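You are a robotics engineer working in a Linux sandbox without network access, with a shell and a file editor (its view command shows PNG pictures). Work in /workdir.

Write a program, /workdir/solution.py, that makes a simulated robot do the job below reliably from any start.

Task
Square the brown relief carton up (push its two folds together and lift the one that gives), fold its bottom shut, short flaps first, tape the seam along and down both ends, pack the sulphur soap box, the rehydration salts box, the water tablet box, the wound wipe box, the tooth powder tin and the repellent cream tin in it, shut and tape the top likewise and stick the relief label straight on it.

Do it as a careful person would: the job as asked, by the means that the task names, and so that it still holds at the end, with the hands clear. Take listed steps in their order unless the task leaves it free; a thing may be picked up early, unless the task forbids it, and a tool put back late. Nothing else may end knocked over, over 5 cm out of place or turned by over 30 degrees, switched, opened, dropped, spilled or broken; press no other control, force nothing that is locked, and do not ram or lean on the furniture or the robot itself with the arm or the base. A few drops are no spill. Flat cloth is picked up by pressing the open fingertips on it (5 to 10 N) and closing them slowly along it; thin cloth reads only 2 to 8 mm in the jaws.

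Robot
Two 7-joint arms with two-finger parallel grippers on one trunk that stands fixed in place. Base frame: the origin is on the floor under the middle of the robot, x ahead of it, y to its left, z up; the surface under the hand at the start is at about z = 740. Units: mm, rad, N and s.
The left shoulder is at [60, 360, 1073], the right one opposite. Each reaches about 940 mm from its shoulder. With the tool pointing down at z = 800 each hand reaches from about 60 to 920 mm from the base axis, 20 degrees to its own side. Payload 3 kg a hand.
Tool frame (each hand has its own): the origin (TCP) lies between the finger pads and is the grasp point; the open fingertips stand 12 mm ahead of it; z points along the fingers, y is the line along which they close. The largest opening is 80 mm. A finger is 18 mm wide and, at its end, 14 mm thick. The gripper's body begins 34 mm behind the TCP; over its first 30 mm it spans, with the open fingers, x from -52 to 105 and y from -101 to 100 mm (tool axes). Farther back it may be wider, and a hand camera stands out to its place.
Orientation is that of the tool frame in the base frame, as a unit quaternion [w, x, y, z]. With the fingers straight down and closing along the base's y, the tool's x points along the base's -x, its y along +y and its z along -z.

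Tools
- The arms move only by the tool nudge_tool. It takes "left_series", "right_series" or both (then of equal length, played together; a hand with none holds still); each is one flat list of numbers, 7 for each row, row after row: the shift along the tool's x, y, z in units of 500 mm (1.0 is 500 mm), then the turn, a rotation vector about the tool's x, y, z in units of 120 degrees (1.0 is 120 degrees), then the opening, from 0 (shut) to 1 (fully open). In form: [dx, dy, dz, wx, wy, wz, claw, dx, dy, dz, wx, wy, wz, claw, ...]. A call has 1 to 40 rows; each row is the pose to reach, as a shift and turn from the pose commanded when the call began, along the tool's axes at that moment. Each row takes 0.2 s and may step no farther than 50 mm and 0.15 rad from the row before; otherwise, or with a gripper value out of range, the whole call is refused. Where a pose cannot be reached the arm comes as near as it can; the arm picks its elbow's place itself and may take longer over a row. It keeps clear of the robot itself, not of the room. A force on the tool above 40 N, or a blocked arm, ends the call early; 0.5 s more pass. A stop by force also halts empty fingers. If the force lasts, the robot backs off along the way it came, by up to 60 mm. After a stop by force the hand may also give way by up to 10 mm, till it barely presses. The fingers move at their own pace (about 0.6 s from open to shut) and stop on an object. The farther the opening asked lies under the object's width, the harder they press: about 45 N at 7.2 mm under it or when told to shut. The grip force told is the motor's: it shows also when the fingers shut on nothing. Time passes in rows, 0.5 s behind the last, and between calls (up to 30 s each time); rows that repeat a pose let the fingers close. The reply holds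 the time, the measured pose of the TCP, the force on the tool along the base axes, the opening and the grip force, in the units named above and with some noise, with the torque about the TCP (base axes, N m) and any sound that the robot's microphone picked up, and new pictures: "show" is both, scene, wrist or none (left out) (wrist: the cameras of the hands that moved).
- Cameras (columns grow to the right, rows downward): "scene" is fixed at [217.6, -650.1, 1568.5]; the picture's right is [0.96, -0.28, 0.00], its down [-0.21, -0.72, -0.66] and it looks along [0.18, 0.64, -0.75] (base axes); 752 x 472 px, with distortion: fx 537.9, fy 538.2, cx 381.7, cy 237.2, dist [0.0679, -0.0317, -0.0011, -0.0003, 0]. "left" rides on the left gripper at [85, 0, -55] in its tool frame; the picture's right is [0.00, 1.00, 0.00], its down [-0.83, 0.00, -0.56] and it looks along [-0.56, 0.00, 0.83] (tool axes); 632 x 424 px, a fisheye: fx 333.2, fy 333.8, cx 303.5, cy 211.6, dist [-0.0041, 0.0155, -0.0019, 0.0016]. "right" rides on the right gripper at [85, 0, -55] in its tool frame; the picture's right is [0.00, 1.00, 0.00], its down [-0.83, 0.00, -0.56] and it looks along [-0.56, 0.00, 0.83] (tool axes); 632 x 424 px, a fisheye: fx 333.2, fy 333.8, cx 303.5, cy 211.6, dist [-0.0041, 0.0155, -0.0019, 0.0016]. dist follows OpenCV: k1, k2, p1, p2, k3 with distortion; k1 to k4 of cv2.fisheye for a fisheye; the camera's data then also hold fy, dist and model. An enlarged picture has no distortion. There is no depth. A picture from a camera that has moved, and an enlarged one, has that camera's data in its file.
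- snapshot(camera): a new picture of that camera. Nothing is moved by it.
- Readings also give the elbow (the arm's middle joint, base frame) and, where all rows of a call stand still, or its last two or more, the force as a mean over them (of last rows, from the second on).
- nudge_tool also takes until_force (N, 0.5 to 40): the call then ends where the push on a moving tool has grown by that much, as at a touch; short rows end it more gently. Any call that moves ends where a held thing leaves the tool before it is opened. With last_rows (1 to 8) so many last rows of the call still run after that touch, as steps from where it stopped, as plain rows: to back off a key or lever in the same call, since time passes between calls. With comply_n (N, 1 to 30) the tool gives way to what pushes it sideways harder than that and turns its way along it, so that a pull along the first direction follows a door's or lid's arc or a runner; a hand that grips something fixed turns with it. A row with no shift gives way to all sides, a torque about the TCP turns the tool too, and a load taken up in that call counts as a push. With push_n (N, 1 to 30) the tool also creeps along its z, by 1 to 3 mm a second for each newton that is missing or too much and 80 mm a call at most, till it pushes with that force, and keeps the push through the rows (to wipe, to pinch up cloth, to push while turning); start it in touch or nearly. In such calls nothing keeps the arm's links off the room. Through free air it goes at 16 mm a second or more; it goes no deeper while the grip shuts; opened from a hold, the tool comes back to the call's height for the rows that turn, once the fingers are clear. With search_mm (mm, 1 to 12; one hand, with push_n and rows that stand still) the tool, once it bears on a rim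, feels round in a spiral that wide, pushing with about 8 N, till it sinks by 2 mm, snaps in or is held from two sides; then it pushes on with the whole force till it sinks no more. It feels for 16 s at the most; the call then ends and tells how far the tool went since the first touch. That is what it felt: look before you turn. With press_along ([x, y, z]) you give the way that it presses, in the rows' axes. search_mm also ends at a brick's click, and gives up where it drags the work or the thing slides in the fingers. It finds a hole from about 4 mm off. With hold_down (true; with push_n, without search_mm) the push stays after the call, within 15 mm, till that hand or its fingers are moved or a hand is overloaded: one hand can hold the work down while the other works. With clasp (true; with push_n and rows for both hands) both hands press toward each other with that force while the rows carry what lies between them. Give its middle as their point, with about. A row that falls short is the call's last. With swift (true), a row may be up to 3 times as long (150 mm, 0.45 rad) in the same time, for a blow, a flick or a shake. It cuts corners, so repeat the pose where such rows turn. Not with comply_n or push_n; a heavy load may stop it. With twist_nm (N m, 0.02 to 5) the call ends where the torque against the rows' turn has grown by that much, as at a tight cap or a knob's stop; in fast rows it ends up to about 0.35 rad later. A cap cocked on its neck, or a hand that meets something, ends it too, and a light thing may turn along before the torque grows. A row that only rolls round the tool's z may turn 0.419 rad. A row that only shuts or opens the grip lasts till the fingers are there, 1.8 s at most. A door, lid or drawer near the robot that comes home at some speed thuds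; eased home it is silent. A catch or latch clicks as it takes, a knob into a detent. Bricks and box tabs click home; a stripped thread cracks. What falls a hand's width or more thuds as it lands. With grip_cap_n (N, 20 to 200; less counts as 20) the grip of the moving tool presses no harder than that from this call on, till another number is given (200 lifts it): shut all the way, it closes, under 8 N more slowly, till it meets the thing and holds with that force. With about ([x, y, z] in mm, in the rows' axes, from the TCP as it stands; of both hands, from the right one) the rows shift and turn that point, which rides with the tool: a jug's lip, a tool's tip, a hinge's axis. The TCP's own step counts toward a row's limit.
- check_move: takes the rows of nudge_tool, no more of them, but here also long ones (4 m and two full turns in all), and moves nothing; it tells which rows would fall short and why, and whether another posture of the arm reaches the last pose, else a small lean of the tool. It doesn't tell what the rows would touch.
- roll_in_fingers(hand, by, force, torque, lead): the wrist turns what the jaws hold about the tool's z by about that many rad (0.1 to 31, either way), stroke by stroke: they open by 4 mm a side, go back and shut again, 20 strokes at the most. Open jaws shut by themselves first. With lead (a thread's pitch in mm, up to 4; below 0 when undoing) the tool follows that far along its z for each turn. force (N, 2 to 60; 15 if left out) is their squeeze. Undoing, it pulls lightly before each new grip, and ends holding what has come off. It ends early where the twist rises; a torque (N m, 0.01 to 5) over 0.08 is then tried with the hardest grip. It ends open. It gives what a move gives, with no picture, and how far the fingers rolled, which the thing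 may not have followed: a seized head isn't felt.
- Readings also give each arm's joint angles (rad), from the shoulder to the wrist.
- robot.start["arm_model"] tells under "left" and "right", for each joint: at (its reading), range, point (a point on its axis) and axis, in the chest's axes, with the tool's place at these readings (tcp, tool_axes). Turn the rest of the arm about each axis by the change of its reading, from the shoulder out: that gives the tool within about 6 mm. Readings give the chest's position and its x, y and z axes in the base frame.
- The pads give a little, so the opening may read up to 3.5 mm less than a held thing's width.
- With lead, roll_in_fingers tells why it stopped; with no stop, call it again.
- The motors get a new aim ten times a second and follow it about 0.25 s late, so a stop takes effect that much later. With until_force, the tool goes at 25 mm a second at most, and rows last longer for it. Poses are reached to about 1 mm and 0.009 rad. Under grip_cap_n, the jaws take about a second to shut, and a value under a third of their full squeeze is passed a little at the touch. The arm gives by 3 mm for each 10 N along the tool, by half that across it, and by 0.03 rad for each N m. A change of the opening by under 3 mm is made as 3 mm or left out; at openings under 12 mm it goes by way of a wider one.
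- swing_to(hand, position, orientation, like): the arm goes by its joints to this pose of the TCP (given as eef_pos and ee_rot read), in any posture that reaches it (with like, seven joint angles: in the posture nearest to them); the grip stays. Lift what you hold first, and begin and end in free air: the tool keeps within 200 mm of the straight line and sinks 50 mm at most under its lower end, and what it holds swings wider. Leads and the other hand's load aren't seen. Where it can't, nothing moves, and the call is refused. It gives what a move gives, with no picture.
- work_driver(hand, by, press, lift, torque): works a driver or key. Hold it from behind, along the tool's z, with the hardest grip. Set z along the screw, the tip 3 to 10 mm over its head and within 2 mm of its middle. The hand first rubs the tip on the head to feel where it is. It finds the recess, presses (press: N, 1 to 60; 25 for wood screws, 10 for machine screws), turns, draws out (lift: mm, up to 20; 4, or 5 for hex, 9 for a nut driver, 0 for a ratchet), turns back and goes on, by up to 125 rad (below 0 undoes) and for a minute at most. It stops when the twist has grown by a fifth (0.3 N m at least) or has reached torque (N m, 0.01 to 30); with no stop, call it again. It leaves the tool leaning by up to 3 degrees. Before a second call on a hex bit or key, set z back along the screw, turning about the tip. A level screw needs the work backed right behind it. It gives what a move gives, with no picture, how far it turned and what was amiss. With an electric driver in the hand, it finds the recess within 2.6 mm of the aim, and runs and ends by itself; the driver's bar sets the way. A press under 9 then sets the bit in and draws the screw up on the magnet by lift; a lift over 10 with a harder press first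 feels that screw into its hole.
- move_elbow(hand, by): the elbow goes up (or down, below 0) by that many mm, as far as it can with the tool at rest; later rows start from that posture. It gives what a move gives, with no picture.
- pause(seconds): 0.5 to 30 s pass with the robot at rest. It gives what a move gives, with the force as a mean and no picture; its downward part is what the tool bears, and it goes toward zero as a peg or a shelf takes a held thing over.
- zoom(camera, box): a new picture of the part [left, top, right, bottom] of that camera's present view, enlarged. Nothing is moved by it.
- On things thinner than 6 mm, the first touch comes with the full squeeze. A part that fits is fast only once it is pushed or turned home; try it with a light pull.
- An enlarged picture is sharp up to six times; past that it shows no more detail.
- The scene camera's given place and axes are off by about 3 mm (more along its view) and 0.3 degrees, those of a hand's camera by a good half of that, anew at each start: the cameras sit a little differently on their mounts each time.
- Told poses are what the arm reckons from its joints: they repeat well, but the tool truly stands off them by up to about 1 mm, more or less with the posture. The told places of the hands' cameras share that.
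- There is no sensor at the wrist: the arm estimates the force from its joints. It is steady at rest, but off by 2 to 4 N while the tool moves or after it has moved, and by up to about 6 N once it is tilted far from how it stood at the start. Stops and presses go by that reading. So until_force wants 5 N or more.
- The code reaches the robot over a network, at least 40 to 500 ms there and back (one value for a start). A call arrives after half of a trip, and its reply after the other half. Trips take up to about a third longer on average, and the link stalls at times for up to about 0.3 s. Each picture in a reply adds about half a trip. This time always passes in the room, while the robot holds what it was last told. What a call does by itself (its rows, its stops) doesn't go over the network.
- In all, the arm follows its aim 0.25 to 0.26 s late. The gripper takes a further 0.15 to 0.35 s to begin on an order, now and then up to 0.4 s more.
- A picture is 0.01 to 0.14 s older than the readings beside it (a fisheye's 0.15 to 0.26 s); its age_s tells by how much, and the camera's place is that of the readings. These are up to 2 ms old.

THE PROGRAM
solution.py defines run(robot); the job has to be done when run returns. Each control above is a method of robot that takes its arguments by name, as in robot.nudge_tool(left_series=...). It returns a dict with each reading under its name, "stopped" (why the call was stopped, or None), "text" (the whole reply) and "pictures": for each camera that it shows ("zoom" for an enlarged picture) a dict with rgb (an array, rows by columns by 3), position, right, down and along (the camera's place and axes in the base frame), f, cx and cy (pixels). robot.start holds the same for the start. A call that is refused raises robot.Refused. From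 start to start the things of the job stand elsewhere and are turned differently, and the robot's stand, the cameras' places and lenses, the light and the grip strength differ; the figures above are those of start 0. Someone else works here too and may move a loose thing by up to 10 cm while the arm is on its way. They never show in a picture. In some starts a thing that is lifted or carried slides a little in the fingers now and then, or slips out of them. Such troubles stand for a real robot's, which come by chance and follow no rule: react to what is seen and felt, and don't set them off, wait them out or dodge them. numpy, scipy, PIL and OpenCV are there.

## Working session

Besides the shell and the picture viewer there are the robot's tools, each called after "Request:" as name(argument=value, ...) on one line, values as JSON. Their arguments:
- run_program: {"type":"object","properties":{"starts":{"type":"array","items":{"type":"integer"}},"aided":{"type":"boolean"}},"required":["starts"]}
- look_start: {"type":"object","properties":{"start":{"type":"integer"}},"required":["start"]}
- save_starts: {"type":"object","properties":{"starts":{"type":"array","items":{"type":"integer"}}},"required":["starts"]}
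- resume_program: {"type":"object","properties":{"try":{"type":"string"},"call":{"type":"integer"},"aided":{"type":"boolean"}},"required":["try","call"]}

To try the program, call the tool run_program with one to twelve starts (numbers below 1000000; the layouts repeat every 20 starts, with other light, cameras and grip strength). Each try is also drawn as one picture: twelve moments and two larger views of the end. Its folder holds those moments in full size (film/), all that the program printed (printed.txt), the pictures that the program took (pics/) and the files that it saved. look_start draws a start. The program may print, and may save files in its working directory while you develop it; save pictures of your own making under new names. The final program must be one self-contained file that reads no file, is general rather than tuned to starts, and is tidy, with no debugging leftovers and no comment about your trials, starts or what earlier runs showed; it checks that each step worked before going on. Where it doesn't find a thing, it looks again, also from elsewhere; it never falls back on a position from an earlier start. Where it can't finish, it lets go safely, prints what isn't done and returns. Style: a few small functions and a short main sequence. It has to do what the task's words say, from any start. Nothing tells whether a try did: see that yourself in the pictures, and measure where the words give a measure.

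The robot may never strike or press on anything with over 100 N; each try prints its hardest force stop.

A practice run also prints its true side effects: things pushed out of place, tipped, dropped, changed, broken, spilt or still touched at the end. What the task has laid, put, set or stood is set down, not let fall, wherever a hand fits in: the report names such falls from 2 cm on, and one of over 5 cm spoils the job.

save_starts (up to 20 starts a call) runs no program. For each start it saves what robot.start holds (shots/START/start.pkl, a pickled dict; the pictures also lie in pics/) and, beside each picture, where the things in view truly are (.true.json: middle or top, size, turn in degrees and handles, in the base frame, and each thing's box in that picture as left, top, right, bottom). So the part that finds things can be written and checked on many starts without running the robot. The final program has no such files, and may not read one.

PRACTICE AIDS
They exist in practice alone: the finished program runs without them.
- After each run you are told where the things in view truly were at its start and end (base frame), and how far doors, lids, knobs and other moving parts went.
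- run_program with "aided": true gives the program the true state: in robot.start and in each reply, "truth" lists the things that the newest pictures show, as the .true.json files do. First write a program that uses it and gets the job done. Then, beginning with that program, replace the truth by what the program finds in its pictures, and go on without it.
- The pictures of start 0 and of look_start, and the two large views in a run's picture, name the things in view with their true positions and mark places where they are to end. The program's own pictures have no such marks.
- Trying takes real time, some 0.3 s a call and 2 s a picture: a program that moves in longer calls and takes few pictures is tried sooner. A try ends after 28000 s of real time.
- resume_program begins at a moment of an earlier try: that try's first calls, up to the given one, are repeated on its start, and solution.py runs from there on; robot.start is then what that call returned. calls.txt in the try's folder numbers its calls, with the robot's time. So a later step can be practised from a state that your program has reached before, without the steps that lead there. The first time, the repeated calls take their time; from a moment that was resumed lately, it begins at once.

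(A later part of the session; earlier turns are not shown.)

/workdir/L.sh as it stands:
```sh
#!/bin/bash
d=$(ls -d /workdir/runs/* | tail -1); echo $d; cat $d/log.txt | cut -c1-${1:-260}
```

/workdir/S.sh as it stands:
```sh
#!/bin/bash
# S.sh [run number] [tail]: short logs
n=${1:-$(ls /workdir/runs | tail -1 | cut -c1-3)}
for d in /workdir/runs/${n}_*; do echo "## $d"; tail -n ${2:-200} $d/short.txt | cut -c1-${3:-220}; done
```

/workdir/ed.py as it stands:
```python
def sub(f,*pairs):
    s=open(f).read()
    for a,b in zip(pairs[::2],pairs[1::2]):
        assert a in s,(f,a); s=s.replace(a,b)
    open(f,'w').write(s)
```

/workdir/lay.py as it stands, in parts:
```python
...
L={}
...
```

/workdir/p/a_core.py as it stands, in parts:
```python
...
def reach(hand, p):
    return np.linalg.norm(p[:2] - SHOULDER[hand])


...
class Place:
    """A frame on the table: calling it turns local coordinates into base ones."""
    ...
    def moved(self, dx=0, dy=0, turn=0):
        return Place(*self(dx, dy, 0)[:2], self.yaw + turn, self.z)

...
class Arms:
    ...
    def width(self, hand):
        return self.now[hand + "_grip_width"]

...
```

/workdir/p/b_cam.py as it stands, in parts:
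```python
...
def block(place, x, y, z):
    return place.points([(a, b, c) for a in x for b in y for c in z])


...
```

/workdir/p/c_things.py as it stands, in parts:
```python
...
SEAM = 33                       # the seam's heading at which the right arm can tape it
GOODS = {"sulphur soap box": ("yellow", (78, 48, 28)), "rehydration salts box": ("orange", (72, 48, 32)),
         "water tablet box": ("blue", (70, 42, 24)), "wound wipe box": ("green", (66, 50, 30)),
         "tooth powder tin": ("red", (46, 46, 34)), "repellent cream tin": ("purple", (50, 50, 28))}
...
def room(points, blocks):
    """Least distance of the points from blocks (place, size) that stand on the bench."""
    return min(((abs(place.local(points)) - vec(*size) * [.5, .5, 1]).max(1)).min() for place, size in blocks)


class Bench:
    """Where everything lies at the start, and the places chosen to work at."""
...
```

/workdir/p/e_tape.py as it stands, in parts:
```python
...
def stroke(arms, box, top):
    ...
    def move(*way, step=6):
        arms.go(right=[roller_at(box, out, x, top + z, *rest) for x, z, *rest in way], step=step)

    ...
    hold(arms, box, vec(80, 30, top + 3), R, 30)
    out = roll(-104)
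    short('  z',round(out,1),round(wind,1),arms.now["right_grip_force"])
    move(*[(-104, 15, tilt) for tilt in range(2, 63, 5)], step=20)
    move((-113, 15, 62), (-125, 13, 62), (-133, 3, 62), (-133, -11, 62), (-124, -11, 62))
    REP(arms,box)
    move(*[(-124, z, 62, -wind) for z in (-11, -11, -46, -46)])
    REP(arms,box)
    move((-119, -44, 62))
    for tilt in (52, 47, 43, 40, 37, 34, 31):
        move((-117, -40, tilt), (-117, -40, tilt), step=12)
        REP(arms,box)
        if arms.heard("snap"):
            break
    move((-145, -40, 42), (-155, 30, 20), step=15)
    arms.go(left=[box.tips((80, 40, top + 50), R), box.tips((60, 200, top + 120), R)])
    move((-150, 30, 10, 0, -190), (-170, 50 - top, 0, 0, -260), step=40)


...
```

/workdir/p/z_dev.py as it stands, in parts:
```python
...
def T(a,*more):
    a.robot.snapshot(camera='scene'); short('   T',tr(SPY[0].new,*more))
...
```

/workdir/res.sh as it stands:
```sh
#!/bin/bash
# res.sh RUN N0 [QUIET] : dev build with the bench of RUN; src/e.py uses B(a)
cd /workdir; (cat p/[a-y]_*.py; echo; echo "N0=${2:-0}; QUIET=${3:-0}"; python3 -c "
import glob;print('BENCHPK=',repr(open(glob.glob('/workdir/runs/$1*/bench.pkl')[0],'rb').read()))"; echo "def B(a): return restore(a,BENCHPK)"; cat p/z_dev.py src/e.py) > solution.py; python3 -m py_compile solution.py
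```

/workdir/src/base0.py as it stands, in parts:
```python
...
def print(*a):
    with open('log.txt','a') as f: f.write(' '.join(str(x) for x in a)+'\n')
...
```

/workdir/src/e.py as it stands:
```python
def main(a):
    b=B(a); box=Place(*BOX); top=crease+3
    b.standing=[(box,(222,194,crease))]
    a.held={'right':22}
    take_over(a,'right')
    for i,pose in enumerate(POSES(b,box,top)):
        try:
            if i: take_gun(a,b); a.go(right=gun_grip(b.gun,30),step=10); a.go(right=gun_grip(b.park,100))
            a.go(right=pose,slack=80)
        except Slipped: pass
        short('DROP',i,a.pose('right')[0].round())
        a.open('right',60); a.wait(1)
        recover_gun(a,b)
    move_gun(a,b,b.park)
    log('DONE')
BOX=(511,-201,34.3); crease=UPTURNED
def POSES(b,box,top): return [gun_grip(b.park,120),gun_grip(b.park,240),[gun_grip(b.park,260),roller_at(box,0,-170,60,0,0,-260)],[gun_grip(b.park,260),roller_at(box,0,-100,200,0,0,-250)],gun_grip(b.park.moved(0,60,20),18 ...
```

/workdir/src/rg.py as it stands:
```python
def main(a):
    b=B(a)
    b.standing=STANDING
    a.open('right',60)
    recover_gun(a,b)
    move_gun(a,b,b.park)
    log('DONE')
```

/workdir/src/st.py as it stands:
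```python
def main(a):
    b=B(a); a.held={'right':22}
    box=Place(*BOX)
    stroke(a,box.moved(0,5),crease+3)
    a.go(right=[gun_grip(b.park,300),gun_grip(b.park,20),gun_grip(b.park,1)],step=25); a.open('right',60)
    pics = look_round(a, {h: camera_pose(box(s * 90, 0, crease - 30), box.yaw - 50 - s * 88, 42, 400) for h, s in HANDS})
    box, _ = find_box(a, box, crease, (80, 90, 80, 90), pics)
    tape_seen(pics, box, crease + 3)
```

```bash
cd /workdir && ./S.sh | grep -vE "fit@|take_gun|recover_gun"
```

```text
## /workdir/runs/108_start4
DROP 0 [ 476. -658.  890.]
   116 TEXT ['heard: thud']
  fallen@129 [524, -670, 10, 29, 1, -2] 11449 | [491,-686,769] y11 t0
DROP 1 [ 476. -659. 1010.]
   144 TEXT ['heard: thud']
  fallen@157 [557, -632, -1, 28, 1, -2] 11584 | [520,-641,769] y0 t0
DROP 2 [ 544. -493.  984.]
  fallen@185 [434, -550, 219, 59, -23, 273] 13137 | [464,-525,789] y-142 t90
  fallen@197 [438, -554, 220, 56, -21, 279] 10245 | [464,-525,789] y-142 t90
> turn_gun @197
  fallen@222 [561, -573, 331, 28, 1, 0] 11631 | [526,-564,769] y-29 t0
DROP 3 [ 596. -445. 1124.]
   237 TEXT ['heard: thud']
  fallen@250 [603, -347, 192, 27, 0, 355] 9694 | 
> drag_gun @250
  fallen@268 [586, -473, 196, 28, 0, 0] 10499 | [618,-455,769] y-163 t0
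> drag_gun @268
  fallen@286 [570, -599, 196, 28, 0, 1] 11611 | [603,-579,769] y-163 t0
  fallen@298 [571, -598, 197, 30, 0, 361] 10320 | [603,-579,769] y-163 t0
> turn_gun @298
  fallen@323 [567, -594, 313, 28, 2, -1] 12213 | [537,-575,769] y-46 t0
DROP 4 [ 484. -612.  950.]
   338 TEXT ['heard: thud']
  fallen@351 [558, -571, 17, 28, 1, 360] 11475 | [526,-591,769] y18 t0
> move_gun @351
```

```bash
cd /workdir && (cat src/rg.py; echo "STANDING=[(Place(473,-251,35),(222,194,94))]") > src/e.py; ./res.sh 100_start10 353
```

```text
(no output)
```

Request:
resume_program(try="100_start10", call=353, aided=true)

```text
start 10: the program ran to its end; ended at 1252 s after 192 calls; force stops 0; side effects: none; picture: runs/109_start10/film.png
truly, at the start (base frame, mm): brown relief carton middle [463.0, -234.0, 742.0], turned -61.0 degrees; sulphur soap box middle [334.0, -41.0, 754.0], turned 179.0 degrees; brown relief carton inside top [428.0, -253.0, 838.0], turned -61.0 degrees; rehydration salts box middle [566.0, 240.0, 756.0], turned 114.0 degrees; water tablet box middle [351.0, 184.0, 752.0], turned 132.0 degrees; wound wipe box middle [458.0, 172.0, 755.0], turned -92.0 degrees; tooth powder tin middle [400.0, 43.0, 757.0], turned -89.0 degrees; repellent cream tin middle [672.0, 155.0, 754.0], turned 103.0 degrees; relief label middle [586.0, 12.0, 815.0], turned -82.0 degrees; label feeder middle [613.0, 16.0, 777.0], turned -82.0 degrees; brown relief carton back top flap middle [637.0, -354.0, 752.0], turned to 0.0 degrees (shut 90.0, open 0.0); brown relief carton back wall middle [555.0, -399.0, 752.0], turned to 178.0 degrees (shut 90.0, open 0.0); brown relief carton left top flap middle [534.0, -177.0, 749.0], turned to 0.0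 degrees (shut 90.0, open 0.0); brown relief carton front top flap middle [545.0, -188.0, 742.0], turned to 0.0 degrees (shut 90.0, open 0.0); brown relief carton left wall middle [455.0, -220.0, 749.0], turned to 2.0 degrees (shut 90.0, open 0.0); brown relief carton back bottom flap middle [473.0, -445.0, 752.0], turned to 0.0 degrees (shut 90.0, open 0.0)
truly, at the end (base frame, mm): brown relief carton middle [419.0, -170.0, 787.0], turned 35.0 degrees; sulphur soap box middle [484.0, -191.0, 785.0], turned 36.0 degrees; brown relief carton inside top [474.0, -250.0, 748.0], turned 35.0 degrees; rehydration salts box middle [412.0, -240.0, 763.0], turned 35.0 degrees; water tablet box middle [484.0, -191.0, 759.0], turned -145.0 degrees; wound wipe box middle [535.0, -264.0, 762.0], turned 34.0 degrees; tooth powder tin middle [536.0, -263.0, 794.0], turned 39.0 degrees; repellent cream tin middle [411.0, -241.0, 793.0], turned 41.0 degrees; relief label middle [586.0, 12.0, 815.0], turned -82.0 degrees; red tape gun middle [471.0, -745.0, 769.0], turned 0.0 degrees; yellow hanger peg middle [539.0, 687.0, 789.0], turned -90.0 degrees; yellow hanger peg middle [583.0, 687.0, 789.0], turned -90.0 degrees
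truly, parts that move: brown relief carton back top flap turns from 90 (shut) to 0 (open) degrees: 0 at the start, -99.6 to 90.3 on the way, 90.2 at the end; brown relief carton back wall turns from 90 (shut) to 0 (open) degrees: 178 at the start, 45 to 178 on the way, 89.2 at the end; brown relief carton left top flap turns from 90 (shut) to 0 (open) degrees: 0 at the start, 0 to 102.8 on the way, 90 at the end; brown relief carton front top flap turns from 90 (shut) to 0 (open) degrees: 0 at the start, -99.1 to 90.6 on the way, 90.2 at the end; brown relief carton left wall turns from 90 (shut) to 0 (open) degrees: 2 at the start, 2 to 135 on the way, 90.8 at the end; brown relief carton back bottom flap turns from 90 (shut) to 0 (open) degrees: 0 at the start, 0 to 90.3 on the way, 90 at the end; brown relief carton right bottom flap turns from 90 (shut) to 0 (open) degrees: -0 at the start, -0 to 145.8 on the way, 89.8 at the end; brown relief carton left bottom flap turns from 90 (shut) to 0 (open) degrees: 0 at the start, 0 to 146.9 on the way, 89.8 at the end
```

```bash
cd /workdir && ./S.sh | grep -vE "fit@|take_gun|recover_gun"; (cat src/rg.py; echo "STANDING=[]") > src/e.py; ./res.sh 100_start5 75
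```

```text
## /workdir/runs/109_start10
  fallen@369 [666, -425, 265, 33, -5, 181] 5212 | 
  fallen@381 [667, -426, 265, 29, -5, 182] 5385 | 
> drag_gun @381
  fallen@399 [626, -542, 266, 28, -3, 181] 5354 | [634,-505,767] y-96 t176
  fallen@411 [627, -543, 266, 31, -6, 183] 5080 | 
> drag_gun @411
  fallen@429 [583, -659, 265, 28, -3, 180] 5423 | [592,-622,767] y-97 t176
  fallen@441 [583, -659, 265, 31, -5, 182] 5373 | 
> drag_gun @441
  fallen@459 [538, -775, 263, 27, -3, 179] 5710 | [548,-738,767] y-99 t176
  fallen@471 [537, -774, 263, 31, -4, 179] 5710 | 
> turn_gun @471
  fallen@496 [553, -605, 348, 60, -24, 271] 12604 | [517,-597,789] y-12 t90
> turn_gun @496
  fallen@521 [552, -647, 345, 27, 1, 358] 11481 | 
> move_gun @521
```

Request:
resume_program(try="100_start5", call=75, aided=true)

```text
start 5: the program ran to its end; ended at 278 s after 77 calls; force stops 0; side effects: none; picture: runs/110_start5/film.png
truly, at the start (base frame, mm): brown relief carton middle [608.0, -55.0, 742.0], turned -125.0 degrees; sulphur soap box middle [442.0, 136.0, 754.0], turned -124.0 degrees; brown relief carton inside top [575.0, -32.0, 838.0], turned -125.0 degrees; rehydration salts box middle [575.0, 217.0, 756.0], turned 3.0 degrees; water tablet box middle [455.0, 317.0, 752.0], turned -93.0 degrees; wound wipe box middle [585.0, 325.0, 755.0], turned 127.0 degrees; tooth powder tin middle [568.0, 133.0, 757.0], turned -81.0 degrees; repellent cream tin middle [714.0, 349.0, 754.0], turned 38.0 degrees; relief label middle [682.0, 171.0, 815.0], turned -87.0 degrees; brown relief carton left bottom flap middle [542.0, 9.0, 749.0], turned to 0.0 degrees (shut 90.0, open 0.0); brown relief carton front bottom flap middle [530.0, -2.0, 742.0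], turned to 0.0 degrees (shut 90.0, open 0.0); brown relief carton back bottom flap middle [423.0, -158.0, 752.0], turned to 0.0 degrees (shut 90.0, open 0.0); brown relief carton right bottom flap middle [417.0, -172.0, 745.0], turned to -0.0 degrees (shut 90.0, open 0.0); brown relief carton left wall middle [616.0, -42.0, 749.0], turned to 2.0 degrees (shut 90.0, open 0.0); brown relief carton back wall middle [500.0, -211.0, 752.0], turned to 178.0 degrees (shut 90.0, open 0.0); brown relief carton right wall middle [491.0, -224.0, 745.0], turned to 2.0 degrees (shut 90.0, open 0.0)
truly, at the end (base frame, mm): brown relief carton middle [608.0, -55.0, 742.0], turned -125.0 degrees; sulphur soap box middle [456.0, 132.0, 754.0], turned -90.0 degrees; brown relief carton inside top [575.0, -32.0, 838.0], turned -125.0 degrees; rehydration salts box middle [575.0, 217.0, 756.0], turned 3.0 degrees; water tablet box middle [455.0, 317.0, 752.0], turned -93.0 degrees; wound wipe box middle [585.0, 325.0, 755.0], turned 127.0 degrees; tooth powder tin middle [458.0, 221.0, 757.0], turned -20.0 degrees; repellent cream tin middle [714.0, 349.0, 754.0], turned 38.0 degrees; relief label middle [682.0, 171.0, 815.0], turned -87.0 degrees; red tape gun middle [570.0, -597.0, 769.0], turned 0.0 degrees; yellow hanger peg middle [463.0, 787.0, 789.0], turned -90.0 degrees; yellow hanger peg middle [507.0, 787.0, 789.0], turned -90.0 degrees; yellow hanger peg middle [551.0, 787.0, 789.0], turned -90.0 degrees; yellow hanger peg middle [595.0, 787.0, 789.0], turned -90.0 degrees; brown relief carton right top flap middle [565.0, -275.0, 745.0], turned to -0.0 degrees (shut 90.0, open 0.0); yellow hanger peg middle [639.0, 787.0, 789.0], turned -90.0 degrees
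truly, parts that move: brown relief carton left bottom flap turns from 90 (shut) to 0 (open) degrees: 0 at the start, 0 to 0 on the way, 0 at the end; brown relief carton front bottom flap turns from 90 (shut) to 0 (open) degrees: 0 at the start, 0 to 0 on the way, 0 at the end; brown relief carton back bottom flap turns from 90 (shut) to 0 (open) degrees: 0 at the start, 0 to 0 on the way, 0 at the end; brown relief carton right bottom flap turns from 90 (shut) to 0 (open) degrees: -0 at the start, -0 to -0 on the way, -0 at the end; brown relief carton left wall turns from 90 (shut) to 0 (open) degrees: 2 at the start, 2 to 2 on the way, 2 at the end; brown relief carton back wall turns from 90 (shut) to 0 (open) degrees: 178 at the start, 178 to 178 on the way, 178 at the end; brown relief carton right wall turns from 90 (shut) to 0 (open) degrees: 2 at the start, 2 to 2 on the way, 2 at the end; brown relief carton right top flap turns from 90 (shut) to 0 (open) degrees: -0 at the start, -0 to -0 on the way, -0 at the end
```

```bash
cd /workdir && ./S.sh | grep -vE "fit@|take_gun|recover_gun"
```

```text
## /workdir/runs/110_start5
  fallen@91 [621, -605, 0, 56, -5, 93] 9443 | 
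  fallen@103 [621, -605, -1, 58, -5, 91] 10332 | [585,-604,786] y-1 t90
> turn_gun @103
  fallen@128 [582, -576, 328, 27, 2, -1] 11685 | [547,-564,769] y-31 t0
> move_gun @128
```

```bash
cd /workdir && cut -c1-150 runs/104_start12/log.txt | grep -vE "^  fit" | sed 's/ q\[.*\]//' | head -70; grep -n "DONE\|> stroke" runs/100_start3/short.txt; sed -n '/^345\[/,/^361\[/p' runs/100_start3/log.txt | sed 's/ q\[.*\]//' | cut -c1-120
```

```text
> stroke @115
116[317] r[374,-711,1020] F[-1,-1,-5] w22.0 
117[321]S r[645,-385,1214] F[-1,0,-4] w22.0 
118[324] r[631,-152,1067] F[1,1,-3] w22.0 
119[328] r[623,-158,1104] F[3,2,-6] w25.4 
   119 TEXT ['heard: rip']
     rep [ 3.7  0.3 -5.7] 25.4 20.9
120[332] r[588,-180,1133] F[0,2,-4] w22.0 
     rep [ 1.3  1.8 -3.6] 22.0 21.4
121[335] r[551,-205,1132] F[1,1,3] w22.0 
   121 TEXT ['heard: rip, rip']
     rep [ 1.1 -0.   2.7] 22.0 20.6
122[336] l[370,-126,1037] F[1,0,0] 
123[340] r[459,-267,1132] F[0,1,4] w22.0 
   123 TEXT ['heard: rip, rip']
     rep [1.2 0.9 4. ] 22.0 21.4
124[342] l[536,-173,973] F[1,1,1] 
125[344] l[536,-174,943] F[0,0,6] 
126[346] l[536,-174,943] F[1,1,14] 
127[348] r[422,-291,1132] F[0,1,4] w22.0 
   127 TEXT ['heard: rip']
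     rep [0.7 1.  4. ] 22.0 21.1
  z 4.6 12.6 21.1
128[351] r[277,-387,1061] F[0,3,-5] w22.0 
129[354] r[259,-399,1036] F[-5,-2,-4] w22.0 
     rep [-5.2  1.2 -4.4] 22.0 21.0
130[357] r[259,-400,1001] F[-4,-3,-3] w26.5 
   130 TEXT ['heard: rip, rip']
     rep [-5.   0.  -3.4] 26.5 20.8
131[358] r[264,-396,1003] F[0,0,-5] w26.5 
132[359] r[285,-382,1032] F[0,0,-5] w26.4 
     rep [ 0.1  0.5 -5.2] 26.4 21.6
133[360] r[295,-374,1042] F[0,0,-6] w26.3 
     rep [ 0.1  0.4 -6. ] 26.3 20.5
134[362] r[304,-369,1050] F[-1,1,-5] w26.2 
     rep [ 0.1  1.5 -5.3] 26.2 21.2
135[363] r[312,-364,1055] F[-1,0,-3] w25.4 
     rep [-0.2  0.8 -3.4] 25.4 20.9
136[364] r[319,-359,1060] F[0,0,-4] w25.3 
     rep [-0.3  0.2 -3.6] 25.3 20.9
137[365] r[327,-354,1064] F[1,0,-4] w24.7 
     rep [ 1.2 -0.6 -4. ] 24.7 21.5
138[366] r[334,-349,1068] F[1,0,-6] w24.6 
     rep [ 0.6 -0.4 -5.9] 24.6 20.9
139[369] r[332,-351,1148] F[0,0,-5] w22.7 
140[371] l[425,-45,1058] F[1,1,0] 
141[373] r[578,-427,1157] F[-2,1,-3] w22.0 
   141 TEXT ['heard: snap']
142[374] r[578,-427,1157] F[-1,1,-3] w22.0 
143[375] r[578,-427,1157] F[-1,1,-3] w22.0 
144[381] r[372,-708,771] F[0,0,-1] w22.0 
145[383] r[372,-707,770] F[1,0,-1] 
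146[387] l[608,-37,1164] F[0,1,0] r[364,-462,1168] F[1,-2,0] 
147[388] l[608,-37,1164] F[-1,1,0] r[364,-462,1167] F[1,-2,0] 
  tails,centre [64, 64, 1.1, 1.1]
  tape [1. 1. 1.]
38:> stroke @115
98:> stroke @341
345[846] r[614,-119,973] F[5,4,-4] w21.8 
346[850] r[572,-148,1037] F[6,4,-4] w22.1 
   346 TEXT ['heard: rip, rip']
347[853] r[536,-173,1035] F[5,4,4] w22.1 
   347 TEXT ['heard: rip, rip']
348[855] l[352,-92,944] F[1,-2,3] 
349[858] r[444,-234,1035] F[6,3,5] w21.8 
   349 TEXT ['heard: rip, rip']
350[861] l[522,-142,886] F[-1,1,2] 
351[862] l[522,-142,854] F[-1,0,1] 
352[864] l[522,-142,849] F[0,4,15] 
353[866] r[407,-258,1035] F[6,5,4] w21.8 
   353 TEXT ['heard: rip']
  z 11.4
354[870] r[267,-353,966] F[6,3,-5] w21.8 
355[873] r[248,-365,949] F[-13,-9,15] w22.1 
356[875] r[254,-362,924] F[-10,-8,11] w25.5 
357[876] r[271,-350,940] F[-14,-9,16] w27.2 
358[877] r[281,-343,951] F[-14,-9,19] w27.5 
359[878] r[291,-336,959] F[-12,-9,23] w27.5 
360[879] r[298,-332,965] F[-14,-10,27] w27.2 
361[880] r[304,-328,970] F[5,3,-4] w23.1 in row 2 (right hand): the force on the tool passed its limit at 42 N (the read
```

```bash
cd /workdir && python3 - <<'E'
from ed import sub
sub('p/e_tape.py','''    move((-119, -44, 62))
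    for tilt in (52, 47, 43, 40, 37, 34, 31):
        move((-117, -40, tilt), (-117, -40, tilt), step=12)
''','''    for tilt in (58, 52, 47, 43, 40, 37, 34, 31, 27):
        askew = 2.6 * (arms.width("right") - arms.held["right"])
        move(*[(-117, -40, tilt, -askew)] * 2, step=12)
''')
E
(cat src/st.py; echo "BOX=(492,-252,34.1); crease=UPTURNED") > src/e.py; sed -i 's/a.go(right=\[gun_grip(b.park,300),/a.go(right=[gun_grip(b.park,120),/' src/st.py src/e.py; ./res.sh 100_start12 115 0
```

```text
(no output)
```

Request:
resume_program(try="100_start12", call=115, aided=true)

```text
start 12: the program ran to its end; ended at 382 s after 26 calls; force stops 0; side effects: none; picture: runs/111_start12/film.png
truly, at the start (base frame, mm): brown relief carton middle [436.0, -162.0, 742.0], turned -105.0 degrees; sulphur soap box middle [505.0, 200.0, 754.0], turned 8.0 degrees; brown relief carton inside top [398.0, -152.0, 838.0], turned -105.0 degrees; rehydration salts box middle [337.0, 177.0, 756.0], turned -81.0 degrees; water tablet box middle [254.0, 208.0, 752.0], turned 110.0 degrees; wound wipe box middle [309.0, 56.0, 755.0], turned -45.0 degrees; tooth powder tin middle [648.0, 189.0, 757.0], turned -63.0 degrees; repellent cream tin middle [421.0, 210.0, 754.0], turned -178.0 degrees; relief label middle [508.0, 59.0, 815.0], turned -88.0 degrees; carton leaflet middle [772.0, -321.0, 873.0], turned -101.0 degrees; brown relief carton left top flap middle [527.0, -170.0, 749.0], turned to 0.0 degrees (shut 90.0, open 0.0); brown relief carton front top flap middle [527.0, -186.0, 742.0], turned to 0.0 degrees (shut 90.0, open 0.0); label feeder middle [536.0, 60.0, 777.0], turned -88.0 degrees; brown relief carton back top flap middle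 [478.0, -369.0, 752.0], turned to 0.0 degrees (shut 90.0, open 0.0); brown relief carton left wall middle [440.0, -147.0, 749.0], turned to 2.0 degrees (shut 90.0, open 0.0); brown relief carton right top flap middle [471.0, -383.0, 745.0], turned to -0.0 degrees (shut 90.0, open 0.0)
truly, at the end (base frame, mm): brown relief carton middle [437.0, -172.0, 881.0], turned -146.0 degrees; sulphur soap box middle [505.0, 200.0, 754.0], turned 8.0 degrees; brown relief carton inside top [491.0, -252.0, 921.0], turned -146.0 degrees; rehydration salts box middle [337.0, 177.0, 756.0], turned -81.0 degrees; water tablet box middle [254.0, 208.0, 752.0], turned 110.0 degrees; wound wipe box middle [309.0, 56.0, 755.0], turned -45.0 degrees; tooth powder tin middle [648.0, 189.0, 757.0], turned -63.0 degrees; repellent cream tin middle [421.0, 210.0, 754.0], turned -178.0 degrees; relief label middle [508.0, 59.0, 815.0], turned -88.0 degrees; brown relief carton left bottom flap middle [545.0, -216.0, 923.0], turned to 90.0 degrees (shut 90.0, open 0.0); brown relief carton right bottom flap middle [439.0, -286.0, 923.0], turned to 90.1 degrees (shut 90.0, open 0.0); brown relief carton left wall middle [585.0, -188.0, 881.0], turned to 90.8 degrees (shut 90.0, open 0.0); brown relief carton right wall middle [400.0, -314.0, 881.0], turned to 90.8 degrees (shut 90.0, open 0.0); brown relief carton front bottom flap middle [464.0, -212.0, 927.0], turned to 90.2 degrees (shut 90.0, open 0.0); brown relief carton back bottom flap middle [521.0, -290.0, 927.0], turned to 90.1 degrees (shut 90.0, open 0.0); brown relief carton back wall middle [548.0, -330.0, 881.0], turned to 89.2 degrees (shut 90.0, open 0.0)
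truly, parts that move: brown relief carton left top flap turns from 90 (shut) to 0 (open) degrees: 0 at the start, 0 to 0 on the way, 0 at the end; brown relief carton front top flap turns from 90 (shut) to 0 (open) degrees: 0 at the start, 0 to 1.3 on the way, 1.3 at the end; brown relief carton back top flap turns from 90 (shut) to 0 (open) degrees: 0 at the start, 0 to 2 on the way, 0.9 at the end; brown relief carton left wall turns from 90 (shut) to 0 (open) degrees: 2 at the start, 2 to 90.8 on the way, 90.8 at the end; brown relief carton right top flap turns from 90 (shut) to 0 (open) degrees: -0 at the start, -0 to -0 on the way, -0 at the end; brown relief carton right bottom flap turns from 90 (shut) to 0 (open) degrees: 90 at the start, 90 to 90.1 on the way, 90.1 at the end; brown relief carton right wall turns from 90 (shut) to 0 (open) degrees: 90.8 at the start, 90.8 to 90.8 on the way, 90.8 at the end; brown relief carton front bottom flap turns from 90 (shut) to 0 (open) degrees: 90.2 at the start, 90.2 to 90.3 on the way, 90.2 at the end
```

```bash
cd /workdir && ./L.sh 150 | tail -n 42 | grep -v "^  fit"
```

```text
     rep [ 4.5  0.7 -6.1] 25.8 20.9
120[331] r[587,-182,1133] F[0,1,-5] w22.0 q[-0.8,0.5,1.0,1.7,0.7,1.7,1.0] 
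     rep [ 0.1  1.  -4.7] 22.0 21.4
121[334] r[550,-206,1132] F[0,1,4] w22.0 q[-0.9,0.4,1.0,1.8,0.8,1.7,0.9] 
   121 TEXT ['heard: rip, rip']
     rep [0.8 1.  4.3] 22.0 21.3
122[336] l[369,-126,1037] F[1,0,0] q[0.5,-0.0,0.5,2.3,-0.7,0.6,1.3] 
123[339] r[459,-268,1132] F[-1,1,3] w22.0 q[-1.1,0.0,0.9,2.1,0.8,2.0,0.7] 
   123 TEXT ['heard: rip, rip']
     rep [0.  1.1 3.1] 22.0 21.3
124[342] l[536,-173,972] F[2,0,-1] q[0.5,0.5,0.4,1.8,-0.2,0.6,-0.0] 
125[343] l[536,-174,944] F[1,1,6] q[0.5,0.5,0.3,1.8,-0.2,0.5,-0.0] 
126[345] l[536,-174,943] F[1,2,14] q[0.5,0.5,0.3,1.8,-0.2,0.5,-0.0] 
127[347] r[422,-292,1132] F[0,1,4] w22.0 q[-1.1,-0.1,0.9,2.2,0.8,2.1,0.6] 
   127 TEXT ['heard: rip']
     rep [0.8 0.6 3.7] 22.0 20.8
  z 4.8 12.6 20.8
128[350] r[277,-389,1063] F[0,0,-3] w22.0 q[-1.2,-0.2,0.4,2.6,0.6,2.1,-0.8] 
129[354] r[260,-400,1037] F[-3,0,-5] w22.0 q[-1.2,-0.2,0.4,2.6,0.5,2.1,-0.8] 
     rep [-2.7  1.7 -4.8] 22.0 20.8
130[356] r[258,-401,1003] F[-5,-2,-4] w26.2 q[-1.2,-0.1,0.4,2.7,0.5,2.0,-1.1] 
   130 TEXT ['heard: rip, rip']
     rep [-5.8  1.1 -4.2] 26.2 21.3
131[357] r[271,-392,1018] F[-4,-2,-5] w26.8 q[-1.1,-0.1,0.4,2.6,0.6,2.0,-0.9] 
     rep [-4.3  1.  -5. ] 26.8 21.1
132[359] r[283,-384,1032] F[-2,-1,-4] w27.1 q[-1.1,-0.2,0.4,2.6,0.6,2.0,-0.8] 
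     rep [-2.8  0.2 -4.5] 27.1 21.4
133[360] r[294,-377,1043] F[-4,-1,-5] w27.4 q[-1.2,-0.2,0.5,2.6,0.6,2.0,-0.7] 
     rep [-4.3  1.3 -4.7] 27.4 21.2
134[361] r[302,-371,1051] F[-6,-2,-3] w27.6 q[-1.1,-0.2,0.5,2.6,0.6,2.0,-0.7] 
   134 TEXT ['heard: snap']
     rep [-6.2  2.3 -3.1] 27.6 20.9
135[364] r[332,-352,1148] F[0,0,-5] w22.7 q[-1.2,-0.4,0.6,2.4,0.7,2.3,0.1] 
136[366] l[424,-45,1058] F[1,0,0] q[0.4,-0.1,0.5,2.4,0.2,0.6,-0.3] 
137[369] r[518,-539,977] F[1,1,-5] w22.0 q[-1.0,0.8,0.6,1.5,0.3,2.1,0.6] 
138[374] r[368,-708,770] F[0,-1,-2] w22.0 q[-1.4,0.5,0.6,2.6,0.5,-0.0,-1.4] 
139[376] r[368,-707,770] F[-1,-2,-1] q[-1.4,0.5,0.6,2.6,0.5,-0.0,-1.4] 
140[381] l[608,-36,1164] F[1,0,-1] q[0.3,0.3,0.3,1.4,0.2,1.3,-1.3] r[365,-462,1168] F[0,-1,1] q[-1.0,-0.8,0.4,2.5,0.5,1.6,-2.1] 
141[382] l[608,-36,1164] F[1,0,-1] q[0.3,0.3,0.3,1.4,0.2,1.3,-1.3] r[365,-462,1168] F[0,-1,1] q[-1.0,-0.8,0.4,2.5,0.5,1.6,-2.1] 
  tails,centre [66, 63, 0.3, 0.3]
  tape [1. 1. 1.]
```

```bash
cd /workdir && sed -n '/^94\[/,$p' runs/100_start8/log.txt | cut -c1-190; ls runs/100_start8/film
```

```text
94[254] l[254,-129,1227] F[1,0,-2] q[1.0,-0.3,0.2,2.0,-0.0,1.1,0.2] r[384,-537,1227] F[0,0,0] q[-0.6,-0.5,-0.0,2.2,0.2,1.6,-2.2] 
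  fit@94 carton (382,-314,88.3) [-1, -2, 99, -1, 101] 0.96 | C[284,-311,881] y-91 t90 I[380,-314,921] kw 90 lbf 90 lw 90 rbf 88 rw 90
> steer @94
95[256] l[254,-29,1227] F[1,-1,0] q[1.1,-0.5,0.1,2.3,-0.0,1.2,0.2] r[286,-311,1111] F[2,0,-1] q[-0.4,-1.2,0.4,2.8,0.4,1.5,-1.8] 
96[258] r[286,-311,1001] F[1,-1,0] q[-0.5,-1.3,0.7,3.0,0.7,1.4,-1.9] 
97[261] r[286,-312,1001] F[1,-1,0] w3.1 q[-0.5,-1.3,0.7,3.0,0.7,1.4,-1.9] 
98[264] r[325,-237,1002] F[1,-1,-1] w3.1 q[-0.6,-1.4,1.0,2.8,1.0,1.5,-1.0] 
   98 TEXT ['right hand out of reach, approached as far as the arm can: row 12 (row 12: the arm would meet the other arm; short by 4.0 mm and 0.035 rad)']
99[266] r[325,-237,1002] F[0,-1,-1] q[-0.6,-1.4,1.0,2.8,1.0,1.5,-1.0] 
100[268] r[324,-236,1080] F[1,0,-1] q[-0.4,-1.1,0.7,2.7,0.6,1.5,-0.8] 
101[272] l[252,-131,1227] F[1,0,-2] q[1.1,-0.3,0.1,2.0,-0.0,1.1,0.2] r[388,-538,1227] F[0,-1,-1] q[-0.5,-0.5,-0.1,2.1,0.2,1.6,-2.2] 
102[273] l[251,-131,1227] F[1,0,-2] q[1.1,-0.3,0.1,2.0,-0.0,1.1,0.2] r[388,-538,1227] F[0,-1,-1] q[-0.5,-0.5,-0.1,2.1,0.2,1.6,-2.2] 
  fit@102 carton (383,-314,36.2) [-1, -2, 94, 0, 99] 0.98 | C[324,-236,881] y-145 t90 I[380,-315,921] kw 89 lbf 90 lw 91 rbf 88 rw 91
103[276] l[298,-200,996] F[0,0,-1] q[1.0,0.1,0.1,2.3,-0.3,0.3,0.5] r[469,-430,996] F[1,1,0] q[-0.3,-0.1,-0.0,2.4,0.3,1.2,-2.6] 
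104[279] l[362,-287,947] F[-2,2,4] q[1.1,0.5,0.1,1.9,-0.3,0.4,0.4] r[405,-345,946] F[4,-3,5] q[-0.2,-0.2,0.1,2.7,0.4,1.1,-2.6] 
> crease_long_flaps @104
106[313] l[294,-193,1107] F[1,0,-1] q[1.0,0.0,0.2,2.0,-0.1,1.0,0.3] r[472,-437,1106] F[1,1,0] q[-0.3,-0.3,0.0,2.3,0.1,1.3,-2.5] 
107[315] l[254,-131,1227] F[1,-1,-1] q[1.0,-0.3,0.2,2.0,-0.0,1.1,0.2] r[383,-539,1226] F[1,0,-1] q[-0.5,-0.5,-0.1,2.2,0.2,1.6,-2.1] 
108[316] l[255,-131,1227] F[1,-1,-1] q[1.0,-0.3,0.2,2.0,-0.0,1.1,0.2] r[383,-539,1226] F[1,0,0] q[-0.5,-0.5,-0.1,2.2,0.2,1.6,-2.1] 
  fit@108 carton (383,-315,36.9) [0, 53, 105, 52, 96] 0.95 | C[325,-238,881] y-144 t90 I[382,-316,921] fbf 52 kbf 52 kw 90 lbf 90 lw 90 rbf 88 rw 90
> flatten @108
109[321] l[216,-192,1149] F[2,1,0] q[0.9,-0.1,0.5,2.1,-0.5,1.0,1.3] r[476,-335,1123] F[1,-1,0] q[0.0,-0.2,0.1,2.1,-0.1,1.5,-3.4] 
110[323] l[229,-224,999] F[1,1,0] q[0.9,0.2,0.5,2.1,-0.8,0.8,1.7] r[451,-264,1032] F[2,-1,0] q[0.1,-0.2,0.2,2.4,-0.1,1.3,-3.5] 
111[325] r[452,-263,948] F[2,0,8] q[0.1,-0.1,0.2,2.4,-0.1,1.1,-3.4] 
112[327] l[325,-351,965] F[2,0,-2] q[1.0,0.7,0.3,1.5,-0.9,0.9,1.5] 
113[328] l[326,-352,948] F[1,1,4] q[1.0,0.7,0.3,1.5,-0.9,0.9,1.5] 
114[330] l[326,-353,943] F[2,2,14] q[1.0,0.7,0.3,1.5,-0.9,0.9,1.5] 
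115[332] r[532,-354,1092] F[2,0,-1] q[0.0,-0.1,0.1,2.1,-0.2,1.4,-3.7] 
116[336] r[349,-273,1181] F[2,0,-2] q[-0.1,-1.0,0.4,2.6,0.0,1.3,-2.1] 
117[337] r[349,-273,1181] F[2,0,-1] q[-0.1,-1.0,0.4,2.6,0.0,1.3,-2.1] 
118[340] r[384,-539,1228] F[2,0,0] q[-0.2,-0.5,-0.3,2.2,0.1,1.6,-2.0] 
119[342] r[383,-539,1228] F[2,0,0] q[-0.2,-0.5,-0.3,2.2,0.1,1.6,-2.0] 
  fit@119 carton (383,-317,37.3) [1, 90, 96, 106, 101] 0.83 | C[325,-238,881] y-144 t90 I[383,-316,921] fbf 90 kbf 90 kw 90 lbf 90 rbf 90 rw 90
> take_gun @119
120[343] r[384,-539,1227] F[2,-1,0] q[-0.2,-0.5,-0.3,2.2,0.1,1.6,-2.0] 
REFUSED 121 swing_to right it found no way there; nothing moved
121[347] r[385,-706,1087] F[3,0,0] q[-0.2,-0.2,-0.6,2.2,-0.1,1.2,-0.3] 
122[349] r[385,-744,1054] F[1,-1,0] q[-0.2,-0.1,-0.7,2.2,-0.1,1.1,0.1] 
123[350] r[385,-744,1055] F[1,-1,0] q[-0.2,-0.1,-0.7,2.2,-0.1,1.1,0.1] 
124[351] r[384,-744,1055] F[1,0,0] q[-0.2,-0.1,-0.7,2.2,-0.1,1.1,0.1] 
  fit@124 gun (420,-785,-0.1)  0.96 | 
125[352] r[384,-744,1055] F[1,0,0] q[-0.2,-0.1,-0.7,2.2,-0.1,1.1,0.1] 
REFUSED 126 swing_to right it found no way there; nothing moved
126[354] r[375,-804,1010] F[1,1,-1] q[-0.1,0.0,-0.9,2.3,0.4,0.7,-1.3] 
127[356] r[375,-805,906] F[2,-1,0] q[-0.0,0.4,-1.0,2.3,1.0,0.7,-1.7] 
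   127 TEXT ['right hand out of reach, approached as far as the arm can: row 4 (row 4: the arm would meet the other arm; short by 32.0 mm and 0.0 rad)']
128[357] r[375,-804,906] F[2,-1,0] q[-0.0,0.4,-1.0,2.3,1.0,0.7,-1.7] 
  fit@128 gun (419,-785,0.2)  0.94 | [417,-787,769] y0 t0
129[359] r[375,-804,906] F[2,-1,0] q[-0.0,0.4,-1.0,2.3,1.0,0.7,-1.7] 
   129 TEXT ['right hand out of reach, approached as far as the arm can: row 1 (row 1: the arm would meet the other arm; short by 30.0 mm and 0.0 rad)']
TROUBLE 129 a pose was out of reach ['tape_shut:977', 'use_gun:869', 'take_gun:859']
00_0s.png
01_19s.png
02_35s.png
03_54s.png
04_71s.png
05_88s.png
06_114s.png
07_163s.png
08_192s.png
09_256s.png
10_327s.png
11_359s.png
```

```bash
cd /workdir && cat lay.py | head -20; cat > t_spot.py <<'E'
from off import *
from lay import L
FR={220:(0,1,3,7,8,11,12,17),270:(10,),320:(4,6,9,13,14,15),370:(2,5,16),420:(18,19)}
BK={0:682,1:686,2:798,4:802,5:858,6:798,9:770,10:758,12:718}
for s in range(20):
    b=Bench.__new__(Bench); T=L[s]; b.front=[f for f in FR if s in FR[f]][0]; b.back=BK.get(s,b.front+450)
    t=T['relief label']; b.label=Place(*t['centre'][:2],t['yaw']+90)
    b.feeder=[(b.label.moved(28), (120, 118, 76)), (b.label, (110, 91, 76))]
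    b.goods={n:(Place(*T[n]['centre'][:2],T[n]['yaw']),GOODS[n][1]) for n in GOODS if n in T}
    out=f'{s:2d} f{b.front} lab{t["centre"][:2]}'
    for lim in (0,400):
        spots=[Place(b.front + dx, b.label.o[1] - dy, SEAM) for dx in range(110, 290, 10) for dy in range(150, 340, 10)]
        box=max((p for p in spots if reach('right',p.o)>lim),key=b.worth)
        feeder = np.vstack([block(p, (-l / 2, l / 2), (-w / 2, w / 2), (0,)) for p, (l, w, _) in b.feeder])
        m=(770 - reach("left", box.o), reach("right", box(-355, 0, 0)) - 125, room(feeder, [(box, (250, 390, 99)), (box.moved(190), (140, 110, 99))]), b.back - 195 - box.o[0], box.o[0] - b.front - 120)
        out+=f'  {box.o[:2].astype(int).tolist()} {np.round(m).astype(int).tolist()}'
    print(out)
E
python3 t_spot.py
```

```text
import json,glob,pickle,numpy as np
L={}
for s in range(20):
    d={}
    fs=glob.glob(f'shots/{s}/pics/*.true.json')+glob.glob(f'runs/007_start{s}/pics/*.true.json')
    for f in fs:
        for t in json.load(open(f))['things']: d.setdefault(t['name'],t)
    for f in glob.glob(f'runs/0*_start{s}/truth.json'): d.update(json.load(open(f)))
    L[s]=d
if __name__=='__main__':
  for s,d in L.items():
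    f=lambda n:(f"{d[n]['centre'][0]:4.0f},{d[n]['centre'][1]:4.0f},{d[n]['yaw']:4.0f}" if n in d else '      -       ')
    g=lambda n:(f"{d[n]['centre'][0]:4.0f},{d[n]['centre'][1]:4.0f}" if n in d else '    -    ')
    print(f'{s:2d} C',f('brown relief carton'),'G',f('red tape gun'),'F',f('label feeder'),'L',f('carton leaflet'),'|',' '.join(g(n) for n in('sulphur soap box','rehydration salts box','water tablet box','wound wipe box','tooth powder tin','repellent cream tin')))
 0 f220 lab[541.0, 164.0]  [480, -136] [120, 1, 26, 7, 140]  [480, -136] [120, 1, 26, 7, 140]
 1 f220 lab[453.0, 59.0]  [460, -271] [23, 21, 46, 31, 120]  [460, -271] [23, 21, 46, 31, 120]
 2 f370 lab[655.0, -25.0]  [500, -255] [14, 42, 14, 103, 10]  [500, -255] [14, 42, 14, 103, 10]
 3 f220 lab[516.0, 116.0]  [470, -214] [65, -3, 34, 5, 130]  [470, -214] [65, -3, 34, 5, 130]
 4 f320 lab[639.0, 122.0]  [510, -198] [53, 30, 76, 97, 70]  [510, -198] [53, 30, 76, 97, 70]
 5 f370 lab[682.0, 171.0]  [520, -139] [91, 40, 70, 143, 30]  [520, -139] [91, 40, 70, 143, 30]
 6 f320 lab[639.0, 7.0]  [460, -273] [21, 23, 48, 143, 20]  [460, -273] [21, 23, 48, 143, 20]
 7 f220 lab[516.0, 116.0]  [470, -214] [65, -3, 34, 5, 130]  [470, -214] [65, -3, 34, 5, 130]
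 8 f220 lab[516.0, -34.0]  [380, -314] [24, 24, 38, 95, 40]  [460, -304] [-5, 46, -2, 15, 120]
 9 f320 lab[616.0, 66.0]  [500, -234] [31, 32, 42, 75, 60]  [500, -234] [31, 32, 42, 75, 60]
10 f270 lab[586.0, 12.0]  [480, -258] [23, 28, 31, 83, 90]  [480, -258] [23, 28, 31, 83, 90]
11 f220 lab[516.0, 66.0]  [460, -264] [29, 16, 43, 15, 120]  [460, -264] [29, 16, 43, 15, 120]
12 f220 lab[508.0, 59.0]  [470, -261] [26, 22, 23, 53, 130]  [470, -261] [26, 22, 23, 53, 130]
13 f320 lab[628.0, 98.0]  [500, -232] [32, 32, 83, 75, 60]  [500, -232] [32, 32, 83, 75, 60]
14 f320 lab[634.0, 172.0]  [510, -118] [114, 35, 60, 65, 70]  [510, -118] [114, 35, 60, 65, 70]
15 f320 lab[626.0, -37.0]  [460, -277] [18, 25, 24, 115, 20]  [460, -277] [18, 25, 24, 115, 20]
16 f370 lab[666.0, 116.0]  [520, -214] [34, 44, 74, 105, 30]  [520, -214] [34, 44, 74, 105, 30]
17 f220 lab[516.0, 16.0]  [380, -314] [24, 24, 75, 95, 40]  [460, -284] [12, 31, 18, 15, 120]
18 f420 lab[716.0, 16.0]  [550, -224] [8, 76, 24, 125, 10]  [550, -224] [8, 76, 24, 125, 10]
19 f420 lab[744.0, 12.0]  [550, -218] [12, 74, 11, 125, 10]  [550, -218] [12, 74, 11, 125, 10]
```

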